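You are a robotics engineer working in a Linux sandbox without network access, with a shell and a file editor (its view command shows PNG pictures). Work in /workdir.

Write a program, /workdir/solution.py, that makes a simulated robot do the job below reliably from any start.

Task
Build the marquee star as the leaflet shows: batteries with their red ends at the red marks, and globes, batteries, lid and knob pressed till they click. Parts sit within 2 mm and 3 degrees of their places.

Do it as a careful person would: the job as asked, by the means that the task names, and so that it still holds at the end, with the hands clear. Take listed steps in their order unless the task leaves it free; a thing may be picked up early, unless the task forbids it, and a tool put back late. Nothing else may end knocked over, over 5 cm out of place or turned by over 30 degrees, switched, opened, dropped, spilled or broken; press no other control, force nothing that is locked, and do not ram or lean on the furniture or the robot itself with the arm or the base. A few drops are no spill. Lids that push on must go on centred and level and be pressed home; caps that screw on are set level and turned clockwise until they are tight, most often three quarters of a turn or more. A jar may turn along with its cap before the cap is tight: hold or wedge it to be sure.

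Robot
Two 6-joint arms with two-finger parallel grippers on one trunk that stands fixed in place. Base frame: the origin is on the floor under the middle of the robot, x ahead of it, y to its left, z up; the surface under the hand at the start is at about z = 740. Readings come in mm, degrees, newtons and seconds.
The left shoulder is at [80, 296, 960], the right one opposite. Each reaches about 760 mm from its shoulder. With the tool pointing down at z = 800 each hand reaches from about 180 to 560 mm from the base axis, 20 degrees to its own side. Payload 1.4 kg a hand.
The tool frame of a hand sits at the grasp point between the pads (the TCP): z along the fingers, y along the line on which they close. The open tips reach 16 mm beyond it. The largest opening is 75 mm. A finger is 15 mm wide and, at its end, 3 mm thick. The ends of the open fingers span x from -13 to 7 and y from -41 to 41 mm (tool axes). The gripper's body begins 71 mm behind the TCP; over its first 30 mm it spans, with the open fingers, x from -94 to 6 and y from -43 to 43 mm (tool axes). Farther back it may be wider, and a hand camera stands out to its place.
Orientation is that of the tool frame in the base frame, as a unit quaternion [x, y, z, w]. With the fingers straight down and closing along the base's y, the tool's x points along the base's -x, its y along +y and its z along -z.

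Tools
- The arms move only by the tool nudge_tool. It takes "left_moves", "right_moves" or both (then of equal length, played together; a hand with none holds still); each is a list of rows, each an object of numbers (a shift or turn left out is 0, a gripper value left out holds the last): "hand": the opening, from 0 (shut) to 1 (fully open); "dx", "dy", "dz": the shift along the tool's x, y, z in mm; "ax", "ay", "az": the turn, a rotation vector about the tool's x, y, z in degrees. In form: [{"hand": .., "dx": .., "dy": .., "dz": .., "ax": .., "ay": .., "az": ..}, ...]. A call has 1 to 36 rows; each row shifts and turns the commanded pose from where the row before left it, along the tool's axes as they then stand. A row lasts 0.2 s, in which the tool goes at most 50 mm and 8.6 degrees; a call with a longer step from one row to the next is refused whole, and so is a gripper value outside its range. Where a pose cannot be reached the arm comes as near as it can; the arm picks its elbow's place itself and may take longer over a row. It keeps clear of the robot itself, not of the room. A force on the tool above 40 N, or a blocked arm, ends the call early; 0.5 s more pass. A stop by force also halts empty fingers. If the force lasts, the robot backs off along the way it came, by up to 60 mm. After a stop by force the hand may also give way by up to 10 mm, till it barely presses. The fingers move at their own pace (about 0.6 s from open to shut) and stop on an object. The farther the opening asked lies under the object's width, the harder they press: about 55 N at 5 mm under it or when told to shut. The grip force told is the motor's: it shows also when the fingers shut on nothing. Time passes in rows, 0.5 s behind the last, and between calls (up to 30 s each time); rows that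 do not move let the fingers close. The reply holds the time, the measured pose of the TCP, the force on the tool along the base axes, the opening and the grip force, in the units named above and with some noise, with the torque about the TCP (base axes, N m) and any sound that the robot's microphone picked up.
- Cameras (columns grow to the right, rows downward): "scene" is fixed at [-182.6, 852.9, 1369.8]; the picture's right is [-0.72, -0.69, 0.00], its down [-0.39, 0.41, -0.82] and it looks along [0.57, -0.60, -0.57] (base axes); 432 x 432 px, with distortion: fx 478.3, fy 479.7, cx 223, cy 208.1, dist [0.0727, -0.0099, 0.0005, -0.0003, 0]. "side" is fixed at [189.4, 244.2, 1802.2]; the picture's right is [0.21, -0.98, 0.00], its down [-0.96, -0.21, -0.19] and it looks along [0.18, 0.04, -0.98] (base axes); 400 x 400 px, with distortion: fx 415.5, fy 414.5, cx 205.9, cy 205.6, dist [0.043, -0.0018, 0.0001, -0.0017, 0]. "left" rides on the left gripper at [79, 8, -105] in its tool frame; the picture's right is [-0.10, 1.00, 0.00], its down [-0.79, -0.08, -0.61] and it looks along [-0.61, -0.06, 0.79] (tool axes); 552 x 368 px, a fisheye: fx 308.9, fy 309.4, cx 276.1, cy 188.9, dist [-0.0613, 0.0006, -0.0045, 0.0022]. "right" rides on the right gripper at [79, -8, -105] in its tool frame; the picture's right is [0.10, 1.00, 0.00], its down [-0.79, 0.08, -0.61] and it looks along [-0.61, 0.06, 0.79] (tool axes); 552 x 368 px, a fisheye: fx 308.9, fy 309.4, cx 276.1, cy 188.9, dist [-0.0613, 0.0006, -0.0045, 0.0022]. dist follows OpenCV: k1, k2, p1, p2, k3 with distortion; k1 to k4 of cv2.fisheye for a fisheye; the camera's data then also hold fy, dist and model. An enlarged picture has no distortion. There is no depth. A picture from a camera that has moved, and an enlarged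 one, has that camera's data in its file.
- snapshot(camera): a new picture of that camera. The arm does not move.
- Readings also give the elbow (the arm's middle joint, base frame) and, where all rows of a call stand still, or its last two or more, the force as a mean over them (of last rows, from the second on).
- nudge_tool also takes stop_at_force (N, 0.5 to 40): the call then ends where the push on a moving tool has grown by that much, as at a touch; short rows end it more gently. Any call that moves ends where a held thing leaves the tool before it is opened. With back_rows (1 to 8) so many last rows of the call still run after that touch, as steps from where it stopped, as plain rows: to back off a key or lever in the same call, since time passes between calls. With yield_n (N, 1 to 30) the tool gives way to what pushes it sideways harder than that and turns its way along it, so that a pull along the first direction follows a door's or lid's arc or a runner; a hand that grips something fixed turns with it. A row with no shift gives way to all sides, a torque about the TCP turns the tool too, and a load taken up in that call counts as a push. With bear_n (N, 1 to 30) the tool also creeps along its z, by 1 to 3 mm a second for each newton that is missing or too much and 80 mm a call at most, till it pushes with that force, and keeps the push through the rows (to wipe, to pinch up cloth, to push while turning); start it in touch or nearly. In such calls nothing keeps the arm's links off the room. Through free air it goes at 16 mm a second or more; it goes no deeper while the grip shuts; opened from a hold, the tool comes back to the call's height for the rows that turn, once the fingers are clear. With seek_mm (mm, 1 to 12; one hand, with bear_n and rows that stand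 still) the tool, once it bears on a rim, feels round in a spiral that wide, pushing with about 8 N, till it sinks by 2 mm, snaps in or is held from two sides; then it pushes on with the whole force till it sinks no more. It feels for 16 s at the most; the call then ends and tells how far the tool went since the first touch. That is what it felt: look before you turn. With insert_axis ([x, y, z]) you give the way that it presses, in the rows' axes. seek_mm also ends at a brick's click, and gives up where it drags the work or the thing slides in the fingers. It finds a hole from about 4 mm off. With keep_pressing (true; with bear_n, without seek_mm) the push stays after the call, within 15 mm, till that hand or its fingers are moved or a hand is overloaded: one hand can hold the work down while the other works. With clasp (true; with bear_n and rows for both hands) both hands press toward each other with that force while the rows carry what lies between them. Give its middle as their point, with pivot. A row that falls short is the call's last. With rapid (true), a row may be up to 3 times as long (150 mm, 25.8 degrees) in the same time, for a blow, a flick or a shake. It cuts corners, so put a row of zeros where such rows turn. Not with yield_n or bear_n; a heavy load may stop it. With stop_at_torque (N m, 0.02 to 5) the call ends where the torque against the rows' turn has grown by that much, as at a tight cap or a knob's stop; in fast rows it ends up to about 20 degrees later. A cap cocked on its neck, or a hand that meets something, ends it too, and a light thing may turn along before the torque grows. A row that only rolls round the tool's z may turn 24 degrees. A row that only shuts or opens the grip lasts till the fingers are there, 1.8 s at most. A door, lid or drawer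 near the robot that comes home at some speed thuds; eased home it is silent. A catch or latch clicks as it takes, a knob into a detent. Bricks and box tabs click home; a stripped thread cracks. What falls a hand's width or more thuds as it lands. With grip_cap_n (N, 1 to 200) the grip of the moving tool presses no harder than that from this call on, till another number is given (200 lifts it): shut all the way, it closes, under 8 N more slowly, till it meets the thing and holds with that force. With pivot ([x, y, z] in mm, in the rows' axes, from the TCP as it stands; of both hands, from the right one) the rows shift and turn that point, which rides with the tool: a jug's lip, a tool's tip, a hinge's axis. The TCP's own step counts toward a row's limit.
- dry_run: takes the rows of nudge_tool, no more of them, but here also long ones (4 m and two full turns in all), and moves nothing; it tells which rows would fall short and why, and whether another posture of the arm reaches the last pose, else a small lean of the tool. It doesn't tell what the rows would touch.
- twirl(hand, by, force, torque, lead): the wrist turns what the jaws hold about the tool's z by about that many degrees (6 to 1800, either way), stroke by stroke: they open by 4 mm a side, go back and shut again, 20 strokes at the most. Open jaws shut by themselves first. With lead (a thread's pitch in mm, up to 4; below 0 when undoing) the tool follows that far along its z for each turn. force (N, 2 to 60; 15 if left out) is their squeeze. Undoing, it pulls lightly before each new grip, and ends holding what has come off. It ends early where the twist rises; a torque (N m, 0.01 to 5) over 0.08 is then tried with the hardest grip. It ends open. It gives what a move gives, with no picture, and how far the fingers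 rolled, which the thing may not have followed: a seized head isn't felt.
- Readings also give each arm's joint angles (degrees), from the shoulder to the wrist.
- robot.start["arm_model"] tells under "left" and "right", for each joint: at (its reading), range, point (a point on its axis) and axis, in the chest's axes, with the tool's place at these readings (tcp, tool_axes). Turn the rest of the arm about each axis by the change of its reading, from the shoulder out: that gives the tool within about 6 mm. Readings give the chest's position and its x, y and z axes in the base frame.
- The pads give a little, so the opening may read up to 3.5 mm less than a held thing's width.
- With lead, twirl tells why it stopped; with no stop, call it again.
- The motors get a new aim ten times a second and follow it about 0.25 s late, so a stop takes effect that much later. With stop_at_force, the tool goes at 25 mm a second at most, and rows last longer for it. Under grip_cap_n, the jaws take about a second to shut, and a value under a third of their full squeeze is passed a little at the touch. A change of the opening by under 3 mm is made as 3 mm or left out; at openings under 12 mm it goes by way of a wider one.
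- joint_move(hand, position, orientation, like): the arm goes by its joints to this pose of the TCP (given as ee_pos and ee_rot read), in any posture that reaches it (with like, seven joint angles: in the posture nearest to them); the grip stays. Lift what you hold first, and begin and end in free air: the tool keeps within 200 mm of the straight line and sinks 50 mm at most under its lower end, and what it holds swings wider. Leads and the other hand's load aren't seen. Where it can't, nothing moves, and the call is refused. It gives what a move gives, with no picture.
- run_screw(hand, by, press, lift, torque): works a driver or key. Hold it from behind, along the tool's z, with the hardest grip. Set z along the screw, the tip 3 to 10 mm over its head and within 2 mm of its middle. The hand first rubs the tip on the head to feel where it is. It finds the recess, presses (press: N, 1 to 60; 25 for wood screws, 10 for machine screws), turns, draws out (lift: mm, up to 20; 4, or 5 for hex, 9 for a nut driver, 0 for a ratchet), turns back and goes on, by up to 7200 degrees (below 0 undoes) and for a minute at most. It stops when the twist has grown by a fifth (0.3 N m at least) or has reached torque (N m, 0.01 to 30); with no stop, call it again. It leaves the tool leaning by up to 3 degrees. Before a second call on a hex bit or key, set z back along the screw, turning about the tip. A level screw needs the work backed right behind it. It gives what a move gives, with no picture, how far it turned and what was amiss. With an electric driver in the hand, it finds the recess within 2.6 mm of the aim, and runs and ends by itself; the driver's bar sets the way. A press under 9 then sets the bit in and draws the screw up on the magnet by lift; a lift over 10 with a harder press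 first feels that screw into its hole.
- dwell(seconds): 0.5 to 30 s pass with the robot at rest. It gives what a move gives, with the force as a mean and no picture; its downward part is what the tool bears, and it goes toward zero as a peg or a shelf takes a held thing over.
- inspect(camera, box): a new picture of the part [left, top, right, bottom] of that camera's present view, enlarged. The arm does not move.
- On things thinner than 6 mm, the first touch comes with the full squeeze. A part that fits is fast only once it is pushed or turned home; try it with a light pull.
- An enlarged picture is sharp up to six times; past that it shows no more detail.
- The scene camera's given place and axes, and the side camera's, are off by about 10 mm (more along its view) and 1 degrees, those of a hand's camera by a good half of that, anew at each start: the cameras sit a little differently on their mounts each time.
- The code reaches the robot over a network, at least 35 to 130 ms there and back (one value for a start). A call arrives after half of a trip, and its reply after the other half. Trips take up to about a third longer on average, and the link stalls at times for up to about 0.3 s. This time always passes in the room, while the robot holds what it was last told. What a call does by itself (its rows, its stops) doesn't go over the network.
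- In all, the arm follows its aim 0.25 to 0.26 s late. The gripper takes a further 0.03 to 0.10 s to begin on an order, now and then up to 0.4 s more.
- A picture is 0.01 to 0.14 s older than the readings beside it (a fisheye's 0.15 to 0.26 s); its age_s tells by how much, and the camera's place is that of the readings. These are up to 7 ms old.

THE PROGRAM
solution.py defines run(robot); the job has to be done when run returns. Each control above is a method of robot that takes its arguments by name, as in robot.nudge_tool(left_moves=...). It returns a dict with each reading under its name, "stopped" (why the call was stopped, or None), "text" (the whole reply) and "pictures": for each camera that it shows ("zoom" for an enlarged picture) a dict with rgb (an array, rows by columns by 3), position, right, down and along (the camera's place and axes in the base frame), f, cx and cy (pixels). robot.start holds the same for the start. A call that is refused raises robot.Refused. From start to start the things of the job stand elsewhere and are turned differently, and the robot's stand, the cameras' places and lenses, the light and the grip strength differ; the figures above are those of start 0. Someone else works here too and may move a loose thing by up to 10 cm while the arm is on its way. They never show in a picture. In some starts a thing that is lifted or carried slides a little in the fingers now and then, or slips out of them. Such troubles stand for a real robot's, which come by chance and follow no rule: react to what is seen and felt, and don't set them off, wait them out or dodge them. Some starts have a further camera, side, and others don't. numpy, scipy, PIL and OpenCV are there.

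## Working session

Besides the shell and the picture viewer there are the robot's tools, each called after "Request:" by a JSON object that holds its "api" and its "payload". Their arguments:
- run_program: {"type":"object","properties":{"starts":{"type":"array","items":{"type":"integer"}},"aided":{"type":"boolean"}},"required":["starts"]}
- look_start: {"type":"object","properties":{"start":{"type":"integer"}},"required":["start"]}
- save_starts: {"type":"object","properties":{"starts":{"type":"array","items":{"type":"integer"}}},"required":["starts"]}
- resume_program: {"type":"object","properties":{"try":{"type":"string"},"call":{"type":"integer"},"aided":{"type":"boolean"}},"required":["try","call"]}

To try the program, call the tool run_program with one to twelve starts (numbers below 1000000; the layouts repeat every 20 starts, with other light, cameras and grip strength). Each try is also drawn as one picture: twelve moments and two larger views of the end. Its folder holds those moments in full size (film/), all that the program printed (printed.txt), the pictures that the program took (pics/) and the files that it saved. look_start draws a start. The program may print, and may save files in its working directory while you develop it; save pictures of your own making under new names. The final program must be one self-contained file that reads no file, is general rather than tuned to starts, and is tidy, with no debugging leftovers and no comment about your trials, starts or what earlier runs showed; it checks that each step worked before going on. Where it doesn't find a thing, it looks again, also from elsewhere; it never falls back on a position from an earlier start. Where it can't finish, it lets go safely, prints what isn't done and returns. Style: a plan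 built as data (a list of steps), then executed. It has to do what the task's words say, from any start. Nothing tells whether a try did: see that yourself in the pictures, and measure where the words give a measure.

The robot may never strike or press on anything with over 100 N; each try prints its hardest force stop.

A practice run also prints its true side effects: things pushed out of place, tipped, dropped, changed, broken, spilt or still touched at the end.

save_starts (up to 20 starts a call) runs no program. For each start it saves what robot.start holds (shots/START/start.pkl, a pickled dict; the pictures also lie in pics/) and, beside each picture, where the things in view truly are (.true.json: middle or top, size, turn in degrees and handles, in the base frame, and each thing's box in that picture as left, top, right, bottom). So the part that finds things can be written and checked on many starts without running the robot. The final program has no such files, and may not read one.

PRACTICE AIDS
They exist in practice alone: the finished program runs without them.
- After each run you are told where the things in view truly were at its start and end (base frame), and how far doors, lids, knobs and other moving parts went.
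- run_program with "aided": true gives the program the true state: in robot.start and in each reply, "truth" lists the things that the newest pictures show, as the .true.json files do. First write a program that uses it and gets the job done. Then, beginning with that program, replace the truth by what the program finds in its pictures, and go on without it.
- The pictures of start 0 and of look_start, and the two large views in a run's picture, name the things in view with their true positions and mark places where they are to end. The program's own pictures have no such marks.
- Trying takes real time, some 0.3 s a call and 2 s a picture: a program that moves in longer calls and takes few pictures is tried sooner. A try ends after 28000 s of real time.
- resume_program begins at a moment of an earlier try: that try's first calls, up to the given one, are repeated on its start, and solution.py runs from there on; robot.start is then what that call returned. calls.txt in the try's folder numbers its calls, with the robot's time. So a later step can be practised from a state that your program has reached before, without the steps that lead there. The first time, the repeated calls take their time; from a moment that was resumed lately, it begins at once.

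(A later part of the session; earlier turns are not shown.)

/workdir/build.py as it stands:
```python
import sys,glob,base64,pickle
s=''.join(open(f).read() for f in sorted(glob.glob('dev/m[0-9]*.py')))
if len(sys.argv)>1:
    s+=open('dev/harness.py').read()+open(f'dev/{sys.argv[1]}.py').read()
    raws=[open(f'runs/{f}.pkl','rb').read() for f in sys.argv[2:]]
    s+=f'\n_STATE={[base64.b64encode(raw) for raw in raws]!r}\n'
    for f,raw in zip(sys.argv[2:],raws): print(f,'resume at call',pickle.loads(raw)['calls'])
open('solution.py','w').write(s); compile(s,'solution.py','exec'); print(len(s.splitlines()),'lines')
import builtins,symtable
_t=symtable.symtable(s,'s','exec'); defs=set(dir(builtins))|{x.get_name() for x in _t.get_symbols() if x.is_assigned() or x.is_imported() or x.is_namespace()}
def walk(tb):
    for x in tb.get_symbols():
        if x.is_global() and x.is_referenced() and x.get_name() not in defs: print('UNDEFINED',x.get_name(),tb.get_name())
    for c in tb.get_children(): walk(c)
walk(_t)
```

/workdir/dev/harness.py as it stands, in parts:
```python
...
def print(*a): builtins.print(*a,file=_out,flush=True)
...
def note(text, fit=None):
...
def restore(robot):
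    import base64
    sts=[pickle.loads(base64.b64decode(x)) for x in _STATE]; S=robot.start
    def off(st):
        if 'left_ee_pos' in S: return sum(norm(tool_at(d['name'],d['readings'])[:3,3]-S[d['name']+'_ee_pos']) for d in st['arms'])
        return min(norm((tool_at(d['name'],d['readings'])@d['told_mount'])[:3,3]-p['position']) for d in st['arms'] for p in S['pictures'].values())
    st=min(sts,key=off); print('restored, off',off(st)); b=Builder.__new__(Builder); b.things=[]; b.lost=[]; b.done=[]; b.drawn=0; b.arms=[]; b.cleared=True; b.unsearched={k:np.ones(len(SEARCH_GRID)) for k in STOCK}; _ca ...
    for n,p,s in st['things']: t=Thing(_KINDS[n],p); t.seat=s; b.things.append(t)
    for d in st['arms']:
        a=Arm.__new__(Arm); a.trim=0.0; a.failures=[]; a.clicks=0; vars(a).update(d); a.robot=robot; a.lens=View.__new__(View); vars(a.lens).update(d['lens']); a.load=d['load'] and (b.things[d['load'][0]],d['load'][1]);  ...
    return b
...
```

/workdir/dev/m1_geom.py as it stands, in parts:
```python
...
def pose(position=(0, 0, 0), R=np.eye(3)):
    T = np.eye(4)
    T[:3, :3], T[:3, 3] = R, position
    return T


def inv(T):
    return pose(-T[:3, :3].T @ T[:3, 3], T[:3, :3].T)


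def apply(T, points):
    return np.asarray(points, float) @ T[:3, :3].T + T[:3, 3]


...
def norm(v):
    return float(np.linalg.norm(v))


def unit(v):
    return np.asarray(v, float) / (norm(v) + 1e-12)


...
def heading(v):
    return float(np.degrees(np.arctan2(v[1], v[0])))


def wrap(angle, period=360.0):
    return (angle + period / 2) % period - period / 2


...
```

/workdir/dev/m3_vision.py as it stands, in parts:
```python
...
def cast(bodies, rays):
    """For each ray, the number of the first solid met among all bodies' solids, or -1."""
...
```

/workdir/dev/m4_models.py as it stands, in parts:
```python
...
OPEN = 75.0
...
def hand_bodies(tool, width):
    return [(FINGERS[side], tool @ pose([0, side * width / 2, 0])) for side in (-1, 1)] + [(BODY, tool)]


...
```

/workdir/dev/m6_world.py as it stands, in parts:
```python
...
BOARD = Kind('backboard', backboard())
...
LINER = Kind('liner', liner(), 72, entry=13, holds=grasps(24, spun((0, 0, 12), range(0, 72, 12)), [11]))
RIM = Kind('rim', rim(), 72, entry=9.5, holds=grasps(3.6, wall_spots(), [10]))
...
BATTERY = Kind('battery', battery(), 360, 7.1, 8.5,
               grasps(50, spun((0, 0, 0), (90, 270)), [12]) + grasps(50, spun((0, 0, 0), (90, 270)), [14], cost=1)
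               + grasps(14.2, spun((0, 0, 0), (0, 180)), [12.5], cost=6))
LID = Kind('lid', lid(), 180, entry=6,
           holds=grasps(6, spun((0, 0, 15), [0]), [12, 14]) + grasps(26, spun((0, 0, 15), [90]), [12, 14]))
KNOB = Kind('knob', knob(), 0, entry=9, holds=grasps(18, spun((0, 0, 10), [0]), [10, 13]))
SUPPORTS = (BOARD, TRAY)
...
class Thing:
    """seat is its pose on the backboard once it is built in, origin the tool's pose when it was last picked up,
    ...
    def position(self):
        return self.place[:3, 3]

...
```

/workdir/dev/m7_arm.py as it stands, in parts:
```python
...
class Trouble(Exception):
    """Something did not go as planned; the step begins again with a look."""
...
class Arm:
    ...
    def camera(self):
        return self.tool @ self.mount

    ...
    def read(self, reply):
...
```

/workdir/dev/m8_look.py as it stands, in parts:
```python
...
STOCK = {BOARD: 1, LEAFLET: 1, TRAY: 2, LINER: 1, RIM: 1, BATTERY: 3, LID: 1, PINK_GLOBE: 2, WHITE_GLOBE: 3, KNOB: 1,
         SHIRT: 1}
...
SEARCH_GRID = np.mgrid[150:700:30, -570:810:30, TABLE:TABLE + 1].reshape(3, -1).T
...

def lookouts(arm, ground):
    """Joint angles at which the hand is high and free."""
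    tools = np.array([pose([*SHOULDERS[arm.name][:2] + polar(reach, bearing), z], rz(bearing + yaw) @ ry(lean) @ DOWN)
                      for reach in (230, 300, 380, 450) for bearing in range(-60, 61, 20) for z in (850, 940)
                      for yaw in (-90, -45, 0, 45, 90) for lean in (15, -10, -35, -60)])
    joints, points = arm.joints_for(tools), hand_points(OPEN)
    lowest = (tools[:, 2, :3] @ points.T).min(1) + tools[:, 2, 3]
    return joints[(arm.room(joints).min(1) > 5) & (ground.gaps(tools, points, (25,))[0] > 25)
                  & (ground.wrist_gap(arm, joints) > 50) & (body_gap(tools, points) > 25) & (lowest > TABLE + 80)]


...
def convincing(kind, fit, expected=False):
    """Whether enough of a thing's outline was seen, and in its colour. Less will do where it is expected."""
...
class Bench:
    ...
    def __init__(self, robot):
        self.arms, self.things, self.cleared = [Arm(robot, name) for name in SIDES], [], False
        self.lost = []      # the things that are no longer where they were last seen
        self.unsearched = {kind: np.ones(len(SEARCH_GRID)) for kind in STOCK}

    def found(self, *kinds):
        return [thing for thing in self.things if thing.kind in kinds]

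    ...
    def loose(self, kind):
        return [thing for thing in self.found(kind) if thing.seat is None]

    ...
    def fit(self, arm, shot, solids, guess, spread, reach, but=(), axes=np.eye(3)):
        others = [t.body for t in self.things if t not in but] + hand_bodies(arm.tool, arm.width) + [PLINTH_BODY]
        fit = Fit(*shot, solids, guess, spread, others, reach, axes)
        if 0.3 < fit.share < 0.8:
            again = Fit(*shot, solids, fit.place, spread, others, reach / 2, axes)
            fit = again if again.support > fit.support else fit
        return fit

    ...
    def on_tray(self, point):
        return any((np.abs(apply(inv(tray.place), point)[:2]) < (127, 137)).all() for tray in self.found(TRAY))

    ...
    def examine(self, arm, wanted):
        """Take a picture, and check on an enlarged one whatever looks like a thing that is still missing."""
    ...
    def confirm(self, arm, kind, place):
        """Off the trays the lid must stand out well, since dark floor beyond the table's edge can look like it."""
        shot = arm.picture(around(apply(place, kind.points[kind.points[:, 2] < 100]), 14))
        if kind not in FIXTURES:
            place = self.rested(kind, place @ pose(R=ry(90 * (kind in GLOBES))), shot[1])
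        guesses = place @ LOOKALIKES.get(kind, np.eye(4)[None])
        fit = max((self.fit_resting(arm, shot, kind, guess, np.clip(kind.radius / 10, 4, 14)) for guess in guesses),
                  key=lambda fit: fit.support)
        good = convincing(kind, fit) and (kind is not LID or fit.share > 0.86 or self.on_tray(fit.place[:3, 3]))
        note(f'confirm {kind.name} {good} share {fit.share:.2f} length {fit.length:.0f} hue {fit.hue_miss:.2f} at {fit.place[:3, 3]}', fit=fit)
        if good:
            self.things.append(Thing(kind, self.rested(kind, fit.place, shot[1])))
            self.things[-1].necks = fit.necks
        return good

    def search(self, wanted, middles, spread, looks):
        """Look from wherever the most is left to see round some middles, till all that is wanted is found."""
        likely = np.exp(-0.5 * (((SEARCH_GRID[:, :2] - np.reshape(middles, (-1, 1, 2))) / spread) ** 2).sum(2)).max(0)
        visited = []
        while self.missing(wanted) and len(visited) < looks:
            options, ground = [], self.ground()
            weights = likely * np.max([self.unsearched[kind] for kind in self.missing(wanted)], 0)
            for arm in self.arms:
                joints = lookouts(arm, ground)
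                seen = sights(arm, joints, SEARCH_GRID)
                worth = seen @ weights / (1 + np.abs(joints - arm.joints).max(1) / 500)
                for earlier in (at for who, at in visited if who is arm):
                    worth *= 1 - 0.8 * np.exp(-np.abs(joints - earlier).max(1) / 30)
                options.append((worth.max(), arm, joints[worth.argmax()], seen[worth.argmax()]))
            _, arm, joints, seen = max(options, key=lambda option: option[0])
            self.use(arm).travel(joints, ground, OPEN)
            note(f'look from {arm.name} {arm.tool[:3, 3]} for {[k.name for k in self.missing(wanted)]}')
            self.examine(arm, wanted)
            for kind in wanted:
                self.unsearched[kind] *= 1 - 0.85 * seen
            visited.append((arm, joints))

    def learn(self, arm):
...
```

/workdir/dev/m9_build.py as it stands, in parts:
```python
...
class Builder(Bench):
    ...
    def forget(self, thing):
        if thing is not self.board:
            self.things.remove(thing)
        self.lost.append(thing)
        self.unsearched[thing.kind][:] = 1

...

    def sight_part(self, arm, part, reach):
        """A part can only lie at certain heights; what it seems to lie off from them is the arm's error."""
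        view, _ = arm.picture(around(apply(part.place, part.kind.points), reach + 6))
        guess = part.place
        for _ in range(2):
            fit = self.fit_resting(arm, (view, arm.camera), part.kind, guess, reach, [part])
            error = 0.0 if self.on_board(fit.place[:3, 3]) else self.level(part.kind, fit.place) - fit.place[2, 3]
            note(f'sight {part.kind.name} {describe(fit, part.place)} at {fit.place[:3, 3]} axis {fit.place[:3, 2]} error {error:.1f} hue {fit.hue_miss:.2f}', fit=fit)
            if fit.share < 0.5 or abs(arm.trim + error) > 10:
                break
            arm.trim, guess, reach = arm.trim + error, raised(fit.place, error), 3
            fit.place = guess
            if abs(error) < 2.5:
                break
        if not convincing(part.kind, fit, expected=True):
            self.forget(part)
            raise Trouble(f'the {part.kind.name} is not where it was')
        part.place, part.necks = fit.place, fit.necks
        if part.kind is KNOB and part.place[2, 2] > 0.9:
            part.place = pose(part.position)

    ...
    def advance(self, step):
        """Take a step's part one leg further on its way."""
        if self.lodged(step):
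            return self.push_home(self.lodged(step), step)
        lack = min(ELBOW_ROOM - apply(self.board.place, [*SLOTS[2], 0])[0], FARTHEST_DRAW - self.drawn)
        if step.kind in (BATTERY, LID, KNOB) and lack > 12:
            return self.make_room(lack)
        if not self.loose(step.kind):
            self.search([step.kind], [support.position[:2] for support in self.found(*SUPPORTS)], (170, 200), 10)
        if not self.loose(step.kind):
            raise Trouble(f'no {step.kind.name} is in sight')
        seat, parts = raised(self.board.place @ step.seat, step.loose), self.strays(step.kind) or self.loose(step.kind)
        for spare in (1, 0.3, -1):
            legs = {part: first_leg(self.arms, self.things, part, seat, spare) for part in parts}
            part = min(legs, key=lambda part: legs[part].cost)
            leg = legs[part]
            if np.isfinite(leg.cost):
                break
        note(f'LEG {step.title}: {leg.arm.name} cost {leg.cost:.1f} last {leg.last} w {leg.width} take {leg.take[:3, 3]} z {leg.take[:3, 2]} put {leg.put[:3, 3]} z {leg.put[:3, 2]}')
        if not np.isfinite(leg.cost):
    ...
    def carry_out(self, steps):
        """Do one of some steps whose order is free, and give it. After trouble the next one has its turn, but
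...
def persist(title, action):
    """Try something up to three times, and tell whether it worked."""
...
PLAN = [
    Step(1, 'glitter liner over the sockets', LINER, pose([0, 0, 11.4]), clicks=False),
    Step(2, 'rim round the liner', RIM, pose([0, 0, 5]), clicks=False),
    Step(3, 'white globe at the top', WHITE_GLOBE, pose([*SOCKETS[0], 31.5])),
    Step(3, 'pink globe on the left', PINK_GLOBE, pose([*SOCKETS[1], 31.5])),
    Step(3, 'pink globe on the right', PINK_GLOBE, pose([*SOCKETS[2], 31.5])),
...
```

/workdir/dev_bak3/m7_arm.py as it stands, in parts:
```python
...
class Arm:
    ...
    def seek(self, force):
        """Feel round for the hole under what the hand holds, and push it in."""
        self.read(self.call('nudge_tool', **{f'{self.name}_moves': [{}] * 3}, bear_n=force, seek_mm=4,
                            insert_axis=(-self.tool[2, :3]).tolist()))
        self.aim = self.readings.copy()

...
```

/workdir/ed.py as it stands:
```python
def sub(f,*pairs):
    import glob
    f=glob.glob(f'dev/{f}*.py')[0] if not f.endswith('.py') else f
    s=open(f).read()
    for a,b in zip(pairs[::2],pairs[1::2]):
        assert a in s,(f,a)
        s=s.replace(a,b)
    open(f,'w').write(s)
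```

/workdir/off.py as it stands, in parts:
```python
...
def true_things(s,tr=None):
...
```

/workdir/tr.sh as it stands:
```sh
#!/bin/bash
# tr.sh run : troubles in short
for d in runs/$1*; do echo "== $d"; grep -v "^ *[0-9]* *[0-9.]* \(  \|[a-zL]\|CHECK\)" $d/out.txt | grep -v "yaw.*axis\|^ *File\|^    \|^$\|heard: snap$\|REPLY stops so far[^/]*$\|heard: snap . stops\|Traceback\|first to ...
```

```bash
cd /workdir && sed -n '/DONE 0/,/DONE 1 /p' runs/035_start203/out.txt | cut -c1-170
```

```text
 125  252.8 DONE 0 glitter liner over the sockets
 126  254.3 CHECKPOINT c1
 126  254.3 LEG rim round the liner: left cost 0.0 last True w 3.6 take [479.7  453.81 776.43] z [-0.01  0.01 -1.  ] put [430.22  77.07 773.68] z [-0. -0. -1.]
 128  259.1 sight rim share 0.97 length 607 off [ 1.82 -0.59 -1.88 -0.16 -0.15 -0.08] at [480.71 387.53 744.1 ] axis [ 0.01 -0.    1.  ] error 1.9 hue 0.16 [f063]
 128  259.1 take changes by [-1.33  1.34  0.09 -0.06 -0.21  0.08] cost 3.0
 129  262.8    settle 0 [-0.78 -0.12  0.71] turn 0.23
 130  264.7 gripped width 2.0 for 3.6 miss [-0.74 -0.06  0.18] force [0.02 0.24 2.06]
 131  267.3 lifted width 1.7 force [ 0.3  0.1 -1.1]
 133  274.2 board share 0.92 length 1147 off [ 0.36 -0.14 -0.87 -0.14 -0.25 -0.09] [f064]
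 134  274.2 held rim share 0.91 length 611 off [-0.82 -1.63 -1.52 -1.02  0.59 -0.13] in tool [-45.16 -51.64  32.49] [f065]
 134  274.2 put changes by [ 1.9   1.35 -4.3  -0.82  0.6  -0.09] cost 3.1 miss [ 1.19  1.92 33.43] turn 0.5 lead [-0.55 -0.13  0.  ]
 135  277.9    settle 0 [-0.46 -0.29 -0.08] turn 0.40
 136  277.9 held rim share 0.86 length 485 off [-0.4   0.32 -1.49  1.41  0.76  0.04] in tool [-44.7  -51.86  33.98] [f066]
 136  277.9 put changes by [ 0.46  0.23 -0.22  0.01 -1.6   0.01] cost 3.1 miss [-0.49 -0.79 11.92] turn 1.2 lead [-0.55 -0.13  0.  ]
 137  281.0    settle 0 [-0.69  0.73 -0.75] turn 0.31
 138  283.8    settle 1 [-0.63  0.82 -0.5 ] turn 0.08
 139  286.6    settle 2 [ 0.03 -0.01 -0.77] turn 0.27
 140  286.6 held rim share 0.77 length 499 off [-0.15  0.06 -1.1  -0.09  0.67  0.07] in tool [-44.55 -51.98  35.08] [f067]
 140  286.6 put changes by [-0.07 -0.2  -1.48 -0.63 -0.24  0.08] cost 3.2 miss [ 0.06 -0.18 11.63] turn 0.7 lead [-0.55 -0.13  0.  ]
 141  288.7 down miss [ 2.82 -1.57  2.24] force [-0.3 -0.1  2.6]
 142  290.3 bear 4 z 745.4 ceiling 750.3 force [-0.45 -0.04  5.67]
 143  291.8 relaxed miss [ 2.66 -0.5   3.68] force [-0.73  0.1  -0.08]
 147  298.9 board share 0.90 length 889 off [-0.54 -0.12 -1.38 -0.24 -0.22  0.  ] [f068]
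 148  298.9 check rim share 0.85 length 919 off [-1.4   0.48  6.26 -3.38 -2.66 -0.18] [f069]
rim round the liner: the rim lies 1.5 mm beside and 14.3 mm above its seat
 148  298.9 LEG rim round the liner: left cost 0.2 last True w 3.6 take [429.8   74.17 777.54] z [ 0.02  0.07 -1.  ] put [430.01  77.44 773.95] z [-0. -0. -1.]
 150  306.8 sight rim share 0.74 length 953 off [-0.24  0.13 -0.43 -1.12  0.34 -0.1 ] at [494.54  93.39 749.44] axis [-0.04 -0.07  1.  ] error 0.0 hue 0.33 [f070]
 150  306.8 take changes by [-0.56 -0.35  1.79 -0.83  0.82  0.1 ] cost 3.0
 151  310.5    settle 0 [-0.4  -0.42 -0.59] turn 0.40
 152  312.3 gripped width 2.0 for 3.6 miss [-0.06 -0.39 -0.86] force [ 0.05 -0.08  2.18]
 153  315.0 lifted width 2.0 force [-0.6  1.3 -0.3]
 155  318.1 board share 0.85 length 1184 off [ 0.32 -0.04 -0.3   0.14 -0.23  0.05] [f071]
 156  318.1 held rim share 0.83 length 817 off [ 0.63  0.68  2.17  0.2  -0.28  0.33] in tool [43.8  49.65 27.04] [f072]
 156  318.1 put changes by [-0.03 -0.04  2.37 -0.4   0.19  0.01] cost 3.6 miss [-1.03 -0.35 40.37] turn 0.9 lead [-0.21  0.59  0.  ]
 157  321.6    settle 0 [-0.36  0.19  0.58] turn 0.24
 158  321.6 held rim share 0.70 length 841 off [-0.26 -0.3  -1.08  0.04  0.81 -0.13] in tool [43.93 50.02 28.12] [f073]
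 158  321.6 put changes by [-0.46  0.07 -1.35  0.69  0.42 -0.13] cost 3.3 miss [ 0.04  0.15 13.  ] turn 0.6 lead [-0.21  0.59  0.  ]
 159  323.7 down miss [ 0.78  0.4  -1.12] force [0.5 0.3 2.1]
 160  325.6 bear 4 z 741.8 ceiling 750.9 force [ 0.23 -0.14  7.02]
 161  327.0 relaxed miss [ 1.47  1.87 -0.65] force [-0.88 -0.07  1.18]
 165  334.1 board share 0.70 length 967 off [-0.22 -0.13 -0.24  0.13 -0.37  0.03] [f074]
 166  334.1 board widely share 0.82 length 1053 off [-0.4  -0.08 -0.25  0.14 -0.21  0.  ] [f075]
 168  334.1 check rim share 0.94 length 621 off [ 0.57 -1.47 -2.76 -0.87 -1.14  0.12] [f076]
 168  334.1 DONE 1 rim round the liner
```

```bash
cd /workdir && cat > /tmp/e.py <<'EOF'
exec(open('ed.py').read())
sub('m8','''def lookouts(arm, ground):''','''def covered(arm, points):
    """The share of some points that the open hand hides from its own camera."""
    rays = np.array([unit(point) for point in apply(inv(arm.camera), points)])
    return (cast(hand_bodies(inv(arm.mount), OPEN), rays) >= 0).mean()


def lookouts(arm, ground):''',
'''        """Off the trays the lid must stand out well, since dark floor beyond the table's edge can look like it."""
''','''        """A part that is half hidden or barely stands out is not taken for found, but calls for another look.

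        Off the trays the lid must stand out well, since dark floor beyond the table's edge can look like it.
        """
''','''        good = convincing(kind, fit) and (kind is not LID or fit.share > 0.86 or self.on_tray(fit.place[:3, 3]))
''','''        plausible = kind is not LID or fit.share > 0.86 or self.on_tray(fit.place[:3, 3])
        good = plausible and convincing(kind, fit)
        good = good and not (kind.small and covered(arm, apply(fit.place, kind.points)) > 0.2)
''','''            self.things[-1].necks = fit.necks
        return good
''','''            self.things[-1].necks = fit.necks
        elif plausible and kind.small and fit.share > 0.66 and fit.hue_miss < 0.3:
            self.odds[kind][np.linalg.norm(SEARCH_GRID - fit.place[:3, 3], axis=1).argmin()] += 15
        return good
''','''            self.examine(arm, wanted)
            for kind in wanted:
                self.unsearched[kind] *= 1 - 0.85 * seen
''','''            for kind in wanted:
                self.odds[kind] *= 1 - 0.85 * seen * np.minimum(self.odds[kind], 1) ** 0.25
            self.examine(arm, wanted)
''','''        self.unsearched = {kind: np.ones(len(SEARCH_GRID)) for kind in STOCK}
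''','''        self.odds = {kind: np.ones(len(SEARCH_GRID)) for kind in STOCK}      # where a missing thing may yet lie
''','unsearched','odds')
sub('m9','unsearched','odds','''    def sight_part(self''','''    def seek(self, kind):
        """Look for a part all over the table. A pink globe may also have been taken for the knob."""
        self.search([kind], [support.position[:2] for support in self.found(*SUPPORTS)], (170, 200), 8)
        if not self.loose(kind):
            for knob in self.loose(KNOB) if kind is PINK_GLOBE else []:
                self.forget(knob)
                self.lost.append(Thing(kind, knob.place))
            raise Trouble(f'no {kind.name} is in sight')

    def sight_part(self''','''            self.search([step.kind], [support.position[:2] for support in self.found(*SUPPORTS)], (170, 200), 10)
        if not self.loose(step.kind):
            raise Trouble(f'no {step.kind.name} is in sight')
''','''            self.seek(step.kind)
''')
sub('dev/harness.py','unsearched','odds'); sub('off.py','unsearched','odds')
EOF
python3 /tmp/e.py; python3 build.py x1; cat > en.py <<'EOF'
exec(open('off.py').read())
# en.py run : the last true places of the parts in the board's frame
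for d in sorted(glob.glob(f'runs/{sys.argv[1]}_start*')):
    L=pickle.load(open(d+'/log.pkl','rb')); last={}
    for n,k,r in L:
        tr=r and r.get('truth')
        if not tr: continue
        T=true_things(0,tr); B=[t for t in T if t.kind is BOARD]
        if B:
            for t in T:
                if t.kind in (LINER,RIM,LID,KNOB): last[t.kind]=inv(B[0].place)@t.place
    s=''
    for st in PLAN:
        if st.kind in (LINER,RIM,LID):
            o=inv(st.seat)@last[st.kind]; s+=' %s %.1f z %.1f yaw %.1f |'%(st.kind.name,norm(o[:2,3]),o[2,3],wrap(heading(o[:3,0]),st.kind.period))
    print(d[5:],s)
EOF
python3 en.py '03[235]'
```

```text
2111 lines
032_start16  liner 0.2 z -0.9 yaw 0.0 | rim 0.9 z 0.0 yaw 0.0 | lid 0.6 z 0.0 yaw 0.0 |
032_start21  liner 1.3 z -0.9 yaw 0.0 | rim 0.9 z 0.0 yaw 0.0 | lid 1.1 z 0.0 yaw -1.0 |
032_start29  liner 0.5 z -0.9 yaw 0.0 | rim 0.2 z 0.0 yaw 0.0 | lid 0.9 z 0.0 yaw 0.0 |
032_start33  liner 0.9 z -0.9 yaw 0.0 | rim 0.6 z 0.0 yaw 0.0 | lid 0.4 z 0.0 yaw -1.0 |
032_start37  liner 0.2 z -0.9 yaw 0.0 | rim 0.7 z 0.0 yaw 1.0 | lid 0.9 z 0.0 yaw 0.0 |
032_start41  liner 0.8 z -0.9 yaw 0.0 | rim 0.8 z 0.0 yaw 0.0 | lid 0.8 z 0.0 yaw 0.0 |
032_start45  liner 0.5 z -0.9 yaw -0.0 | rim 0.9 z 0.0 yaw 0.0 | lid 1.3 z 0.0 yaw 0.0 |
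032_start53  liner 1.0 z -0.9 yaw 1.0 | rim 0.8 z 0.0 yaw 1.0 | lid 1.0 z 0.0 yaw 0.0 |
032_start57  liner 0.6 z -0.9 yaw 0.0 | rim 1.2 z 0.0 yaw 0.0 | lid 1.0 z 0.0 yaw 0.0 |
032_start76  liner 0.5 z -0.9 yaw 0.0 | rim 0.2 z 0.0 yaw 0.0 | lid 0.8 z 0.0 yaw 0.0 |
033_start116  liner 1.0 z -0.9 yaw 0.0 | rim 0.7 z 0.0 yaw 1.0 | lid 0.8 z 0.0 yaw 1.0 |
033_start16  liner 0.9 z -0.9 yaw 0.0 | rim 0.6 z 0.0 yaw 0.0 | lid 0.9 z 0.0 yaw 0.0 |
033_start57  liner 0.4 z -0.9 yaw 0.0 | rim 0.3 z 0.0 yaw 0.0 | lid 0.5 z 0.0 yaw 0.0 |
033_start77  liner 1.2 z -0.9 yaw 0.0 | rim 0.3 z 0.0 yaw 0.0 | lid 0.5 z 0.0 yaw 0.0 |
033_start96  liner 1.2 z -0.9 yaw -1.0 | rim 1.4 z 0.0 yaw -1.0 | lid 1.2 z 0.0 yaw -1.0 |
033_start97  liner 0.6 z -0.9 yaw 0.0 | rim 1.5 z 0.0 yaw 0.0 | lid 0.6 z 0.0 yaw 0.0 |
035_start203  liner 1.1 z -0.9 yaw 0.0 | rim 1.5 z 0.0 yaw 0.0 | lid 0.1 z 0.0 yaw -1.0 |
035_start205  liner 1.0 z -0.9 yaw -0.0 | rim 0.9 z 0.0 yaw 0.0 | lid 0.7 z 0.0 yaw 0.0 |
035_start210  liner 0.2 z -0.9 yaw 0.0 | rim 0.7 z 0.0 yaw 0.0 | lid 0.8 z 0.0 yaw 0.0 |
035_start211  liner 0.7 z -0.9 yaw 0.0 | rim 0.9 z 0.0 yaw 0.0 | lid 0.4 z 0.0 yaw 0.0 |
```

```bash
cd /workdir && cat > dev/x8.py <<'EOF'
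def main(robot):
    b=Builder(robot); once=[1]; old=b.furnish
    def furnish():
        if once: once.pop(); raise Trouble('forced')
        old()
    b.furnish=furnish
    assert persist("looking round",b.survey)
    for t in b.things: print(t.kind.name,t.position,'yaw %.0f'%heading(t.place[:3,0]),'axis',t.place[:3,2])
    g=b.found(PINK_GLOBE)[0]; b.things.remove(g); k=b.found(KNOB)[0]; k.place=pose([*g.position[:2],746])
    todo=[s for s in PLAN if s.kind is not WHITE_GLOBE and s.kind not in (BATTERY,LID)]
    try:
        while todo:
            step=b.carry_out([s for s in todo if s.stage==todo[0].stage]); todo.remove(step)
            note(f'DONE 0 {step.title}')
    finally:
        persist("withdrawing",b.withdraw)
    builtins.print('all steps done')
EOF
python3 build.py x8
```

```text
2115 lines
```

Request:
{"api": "run_program", "payload": {"starts": [211,207], "aided": true}}

```text
start 211: the program ran to its end; ended at 864 s after 369 calls; force stops 0; side effects: none; picture: runs/036_start211/film.png
truly, at the start (base frame, mm): star backboard middle [420.0, 49.0, 751.0], turned -98.0 degrees; glitter liner middle [439.0, 369.0, 781.0], turned -103.0 degrees; star rim middle [410.0, 365.0, 759.0], turned 80.0 degrees; white globe middle [542.0, -136.0, 758.0], turned -139.0 degrees; pink globe middle [530.0, -226.0, 761.0], turned -90.0 degrees; white globe middle [595.0, -309.0, 752.0], turned -30.0 degrees; white globe middle [481.0, -160.0, 758.0], turned 139.0 degrees; pink globe middle [494.0, -286.0, 758.0], turned -133.0 degrees; battery middle [336.0, -165.0, 760.0], turned -90.0 degrees; battery middle [380.0, -165.0, 760.0], turned -90.0 degrees; battery middle [424.0, -165.0, 760.0], turned -90.0 degrees; battery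 lid middle [359.0, -294.0, 755.0], turned -102.0 degrees; dimmer knob middle [432.0, -322.0, 754.0], turned -109.0 degrees; globe tray middle [435.0, -225.0, 749.0], turned -90.0 degrees; star tray middle [435.0, 372.0, 753.0], turned -103.0 degrees
truly, at the end (base frame, mm): star backboard middle [456.0, 94.0, 751.0], turned -101.0 degrees; glitter liner middle [482.0, 80.0, 760.0], turned -173.0 degrees; star rim middle [473.0, 85.0, 758.0], turned 114.0 degrees; white globe middle [542.0, -136.0, 758.0], turned -139.0 degrees; pink globe middle [508.0, 136.0, 769.0], turned 151.0 degrees; white globe middle [595.0, -309.0, 752.0], turned -30.0 degrees; white globe middle [481.0, -160.0, 758.0], turned 139.0 degrees; pink globe middle [488.0, 36.0, 769.0], turned -170.0 degrees; battery middle [336.0, -165.0, 760.0], turned -90.0 degrees; battery middle [380.0, -165.0, 760.0], turned -90.0 degrees; battery middle [424.0, -165.0, 760.0], turned -90.0 degrees; battery lid middle [359.0, -294.0, 755.0], turned -102.0 degrees; dimmer knob middle [348.0, 69.0, 759.0], turned -149.0 degrees; star tray middle [435.0, 372.0, 753.0], turned -103.0 degrees; globe tray middle [435.0, -225.0, 749.0], turned -90.0 degrees; folded teal t-shirt middle [630.0, -555.0, 771.0], turned -89.0 degrees
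all steps done

start 207: the program ran to its end; ended at 810 s after 346 calls; force stops 0; side effects: none; picture: runs/036_start207/film.png
truly, at the start (base frame, mm): star backboard middle [454.0, 292.0, 751.0], turned -80.0 degrees; glitter liner middle [438.0, 594.0, 781.0], turned -83.0 degrees; star rim middle [395.0, 580.0, 759.0], turned 169.0 degrees; white globe middle [529.0, 69.0, 758.0], turned -58.0 degrees; pink globe middle [576.0, 26.0, 758.0], turned -7.0 degrees; white globe middle [572.0, -76.0, 758.0], turned 15.0 degrees; white globe middle [488.0, 124.0, 758.0], turned -34.0 degrees; pink globe middle [469.0, -16.0, 758.0], turned -34.0 degrees; battery middle [360.0, 75.0, 760.0], turned -91.0 degrees; battery middle [404.0, 75.0, 760.0], turned -91.0 degrees; battery middle [448.0, 74.0, 760.0], turned -91.0 degrees; battery lid middle [379.0, -40.0, 755.0], turned -91.0 degrees; dimmer knob middle [433.0, -78.0, 754.0], turned -45.0 degrees; globe tray middle [458.0, 13.0, 749.0], turned -91.0 degrees; star tray middle [416.0, 596.0, 753.0], turned -91.0 degrees
truly, at the end (base frame, mm): star backboard middle [454.0, 292.0, 751.0], turned -80.0 degrees; glitter liner middle [470.0, 301.0, 760.0], turned 64.0 degrees; star rim middle [469.0, 301.0, 758.0], turned 64.0 degrees; white globe middle [529.0, 69.0, 758.0], turned -58.0 degrees; pink globe middle [487.0, 350.0, 769.0], turned -34.0 degrees; white globe middle [572.0, -76.0, 758.0], turned 15.0 degrees; white globe middle [488.0, 124.0, 758.0], turned -34.0 degrees; pink globe middle [504.0, 249.0, 769.0], turned 92.0 degrees; battery middle [360.0, 75.0, 760.0], turned -91.0 degrees; battery middle [404.0, 75.0, 760.0], turned -91.0 degrees; battery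 middle [448.0, 74.0, 760.0], turned -91.0 degrees; battery lid middle [379.0, -40.0, 755.0], turned -91.0 degrees; dimmer knob middle [361.0, 230.0, 759.0], turned -13.0 degrees; star tray middle [416.0, 596.0, 753.0], turned -91.0 degrees
all steps done
```

```bash
cd /workdir && ./tr.sh 036; sed -n '/DONE 0 pink/,$p' runs/036_start207/out.txt | grep "look from\|confirm\|in sight\|DONE" | cut -c1-130 | head -30; python3 build.py x1
```

```text
== runs/036_start207
looking round: forced|D0@204|D0@222|D0@256|pink globe on the right: no pink globe is in sight|D0@327|D0@345|real 1232.8313584327698 cpu 135.134686352|
== runs/036_start211
looking round: forced|D0@224|D0@242|D0@276|pink globe on the right: no pink globe is in sight|D0@348|D0@368|real 1319.754665851593 cpu 153.341184005|
 256  595.4 DONE 0 pink globe on the left
 257  599.7 look from left [439.61 301.08 845.95] for ['pink globe']
 259  599.7 confirm pink globe False share 0.13 length 41 hue 0.39 at [356.74 273.04 759.46] [f106]
 260  608.6 look from left [483.52 454.15 854.17] for ['pink globe']
 262  608.6 confirm pink globe False share 0.20 length 72 hue 0.46 at [353.31 283.64 757.97] [f107]
 263  608.6 confirm pink globe False share 0.13 length 79 hue 0.46 at [362.69 282.69 766.07] [f108]
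 264  615.8 look from left [284.43 -91.13 855.43] for ['pink globe']
 266  615.8 confirm pink globe False share 0.46 length 59 hue 0.38 at [332.51 268.98 756.63] [f109]
 267  615.8 confirm pink globe False share 0.38 length 83 hue 0.41 at [328.46 231.02 772.5 ] [f110]
 268  615.8 confirm pink globe False share 0.18 length 72 hue 0.43 at [361.7  235.77 763.62] [f111]
 269  624.5 look from left [249.29 627.62 847.34] for ['pink globe']
 272  633.8 look from right [ 482.88 -145.59  942.48] for ['pink globe']
 275  643.5 look from left [508.71 300.75 943.52] for ['pink globe']
 278  654.0 look from right [ 438.06 -299.38  852.14] for ['pink globe']
 281  664.1 look from left [289.85 300.03 940.48] for ['pink globe']
 283  664.1 confirm pink globe False share 0.58 length 69 hue 0.25 at [429.88 -74.88 753.92] [f112]
 284  664.1 confirm pink globe False share 0.18 length 74 hue 0.45 at [359.23 278.76 754.15] [f113]
 285  664.1 confirm pink globe False share 0.18 length 73 hue 0.46 at [338.57 268.26 764.93] [f114]
pink globe on the right: no pink globe is in sight
 287  664.1 confirm pink globe True share 0.90 length 93 hue 0.11 at [464.6  -13.46 761.34] [f115]
 289  664.1 confirm knob True share 0.92 length 72 hue 0.17 at [431.75 -76.07 746.64] [f116]
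 327  770.2 DONE 0 pink globe on the right
 345  806.9 DONE 0 dimmer knob
2111 lines
```

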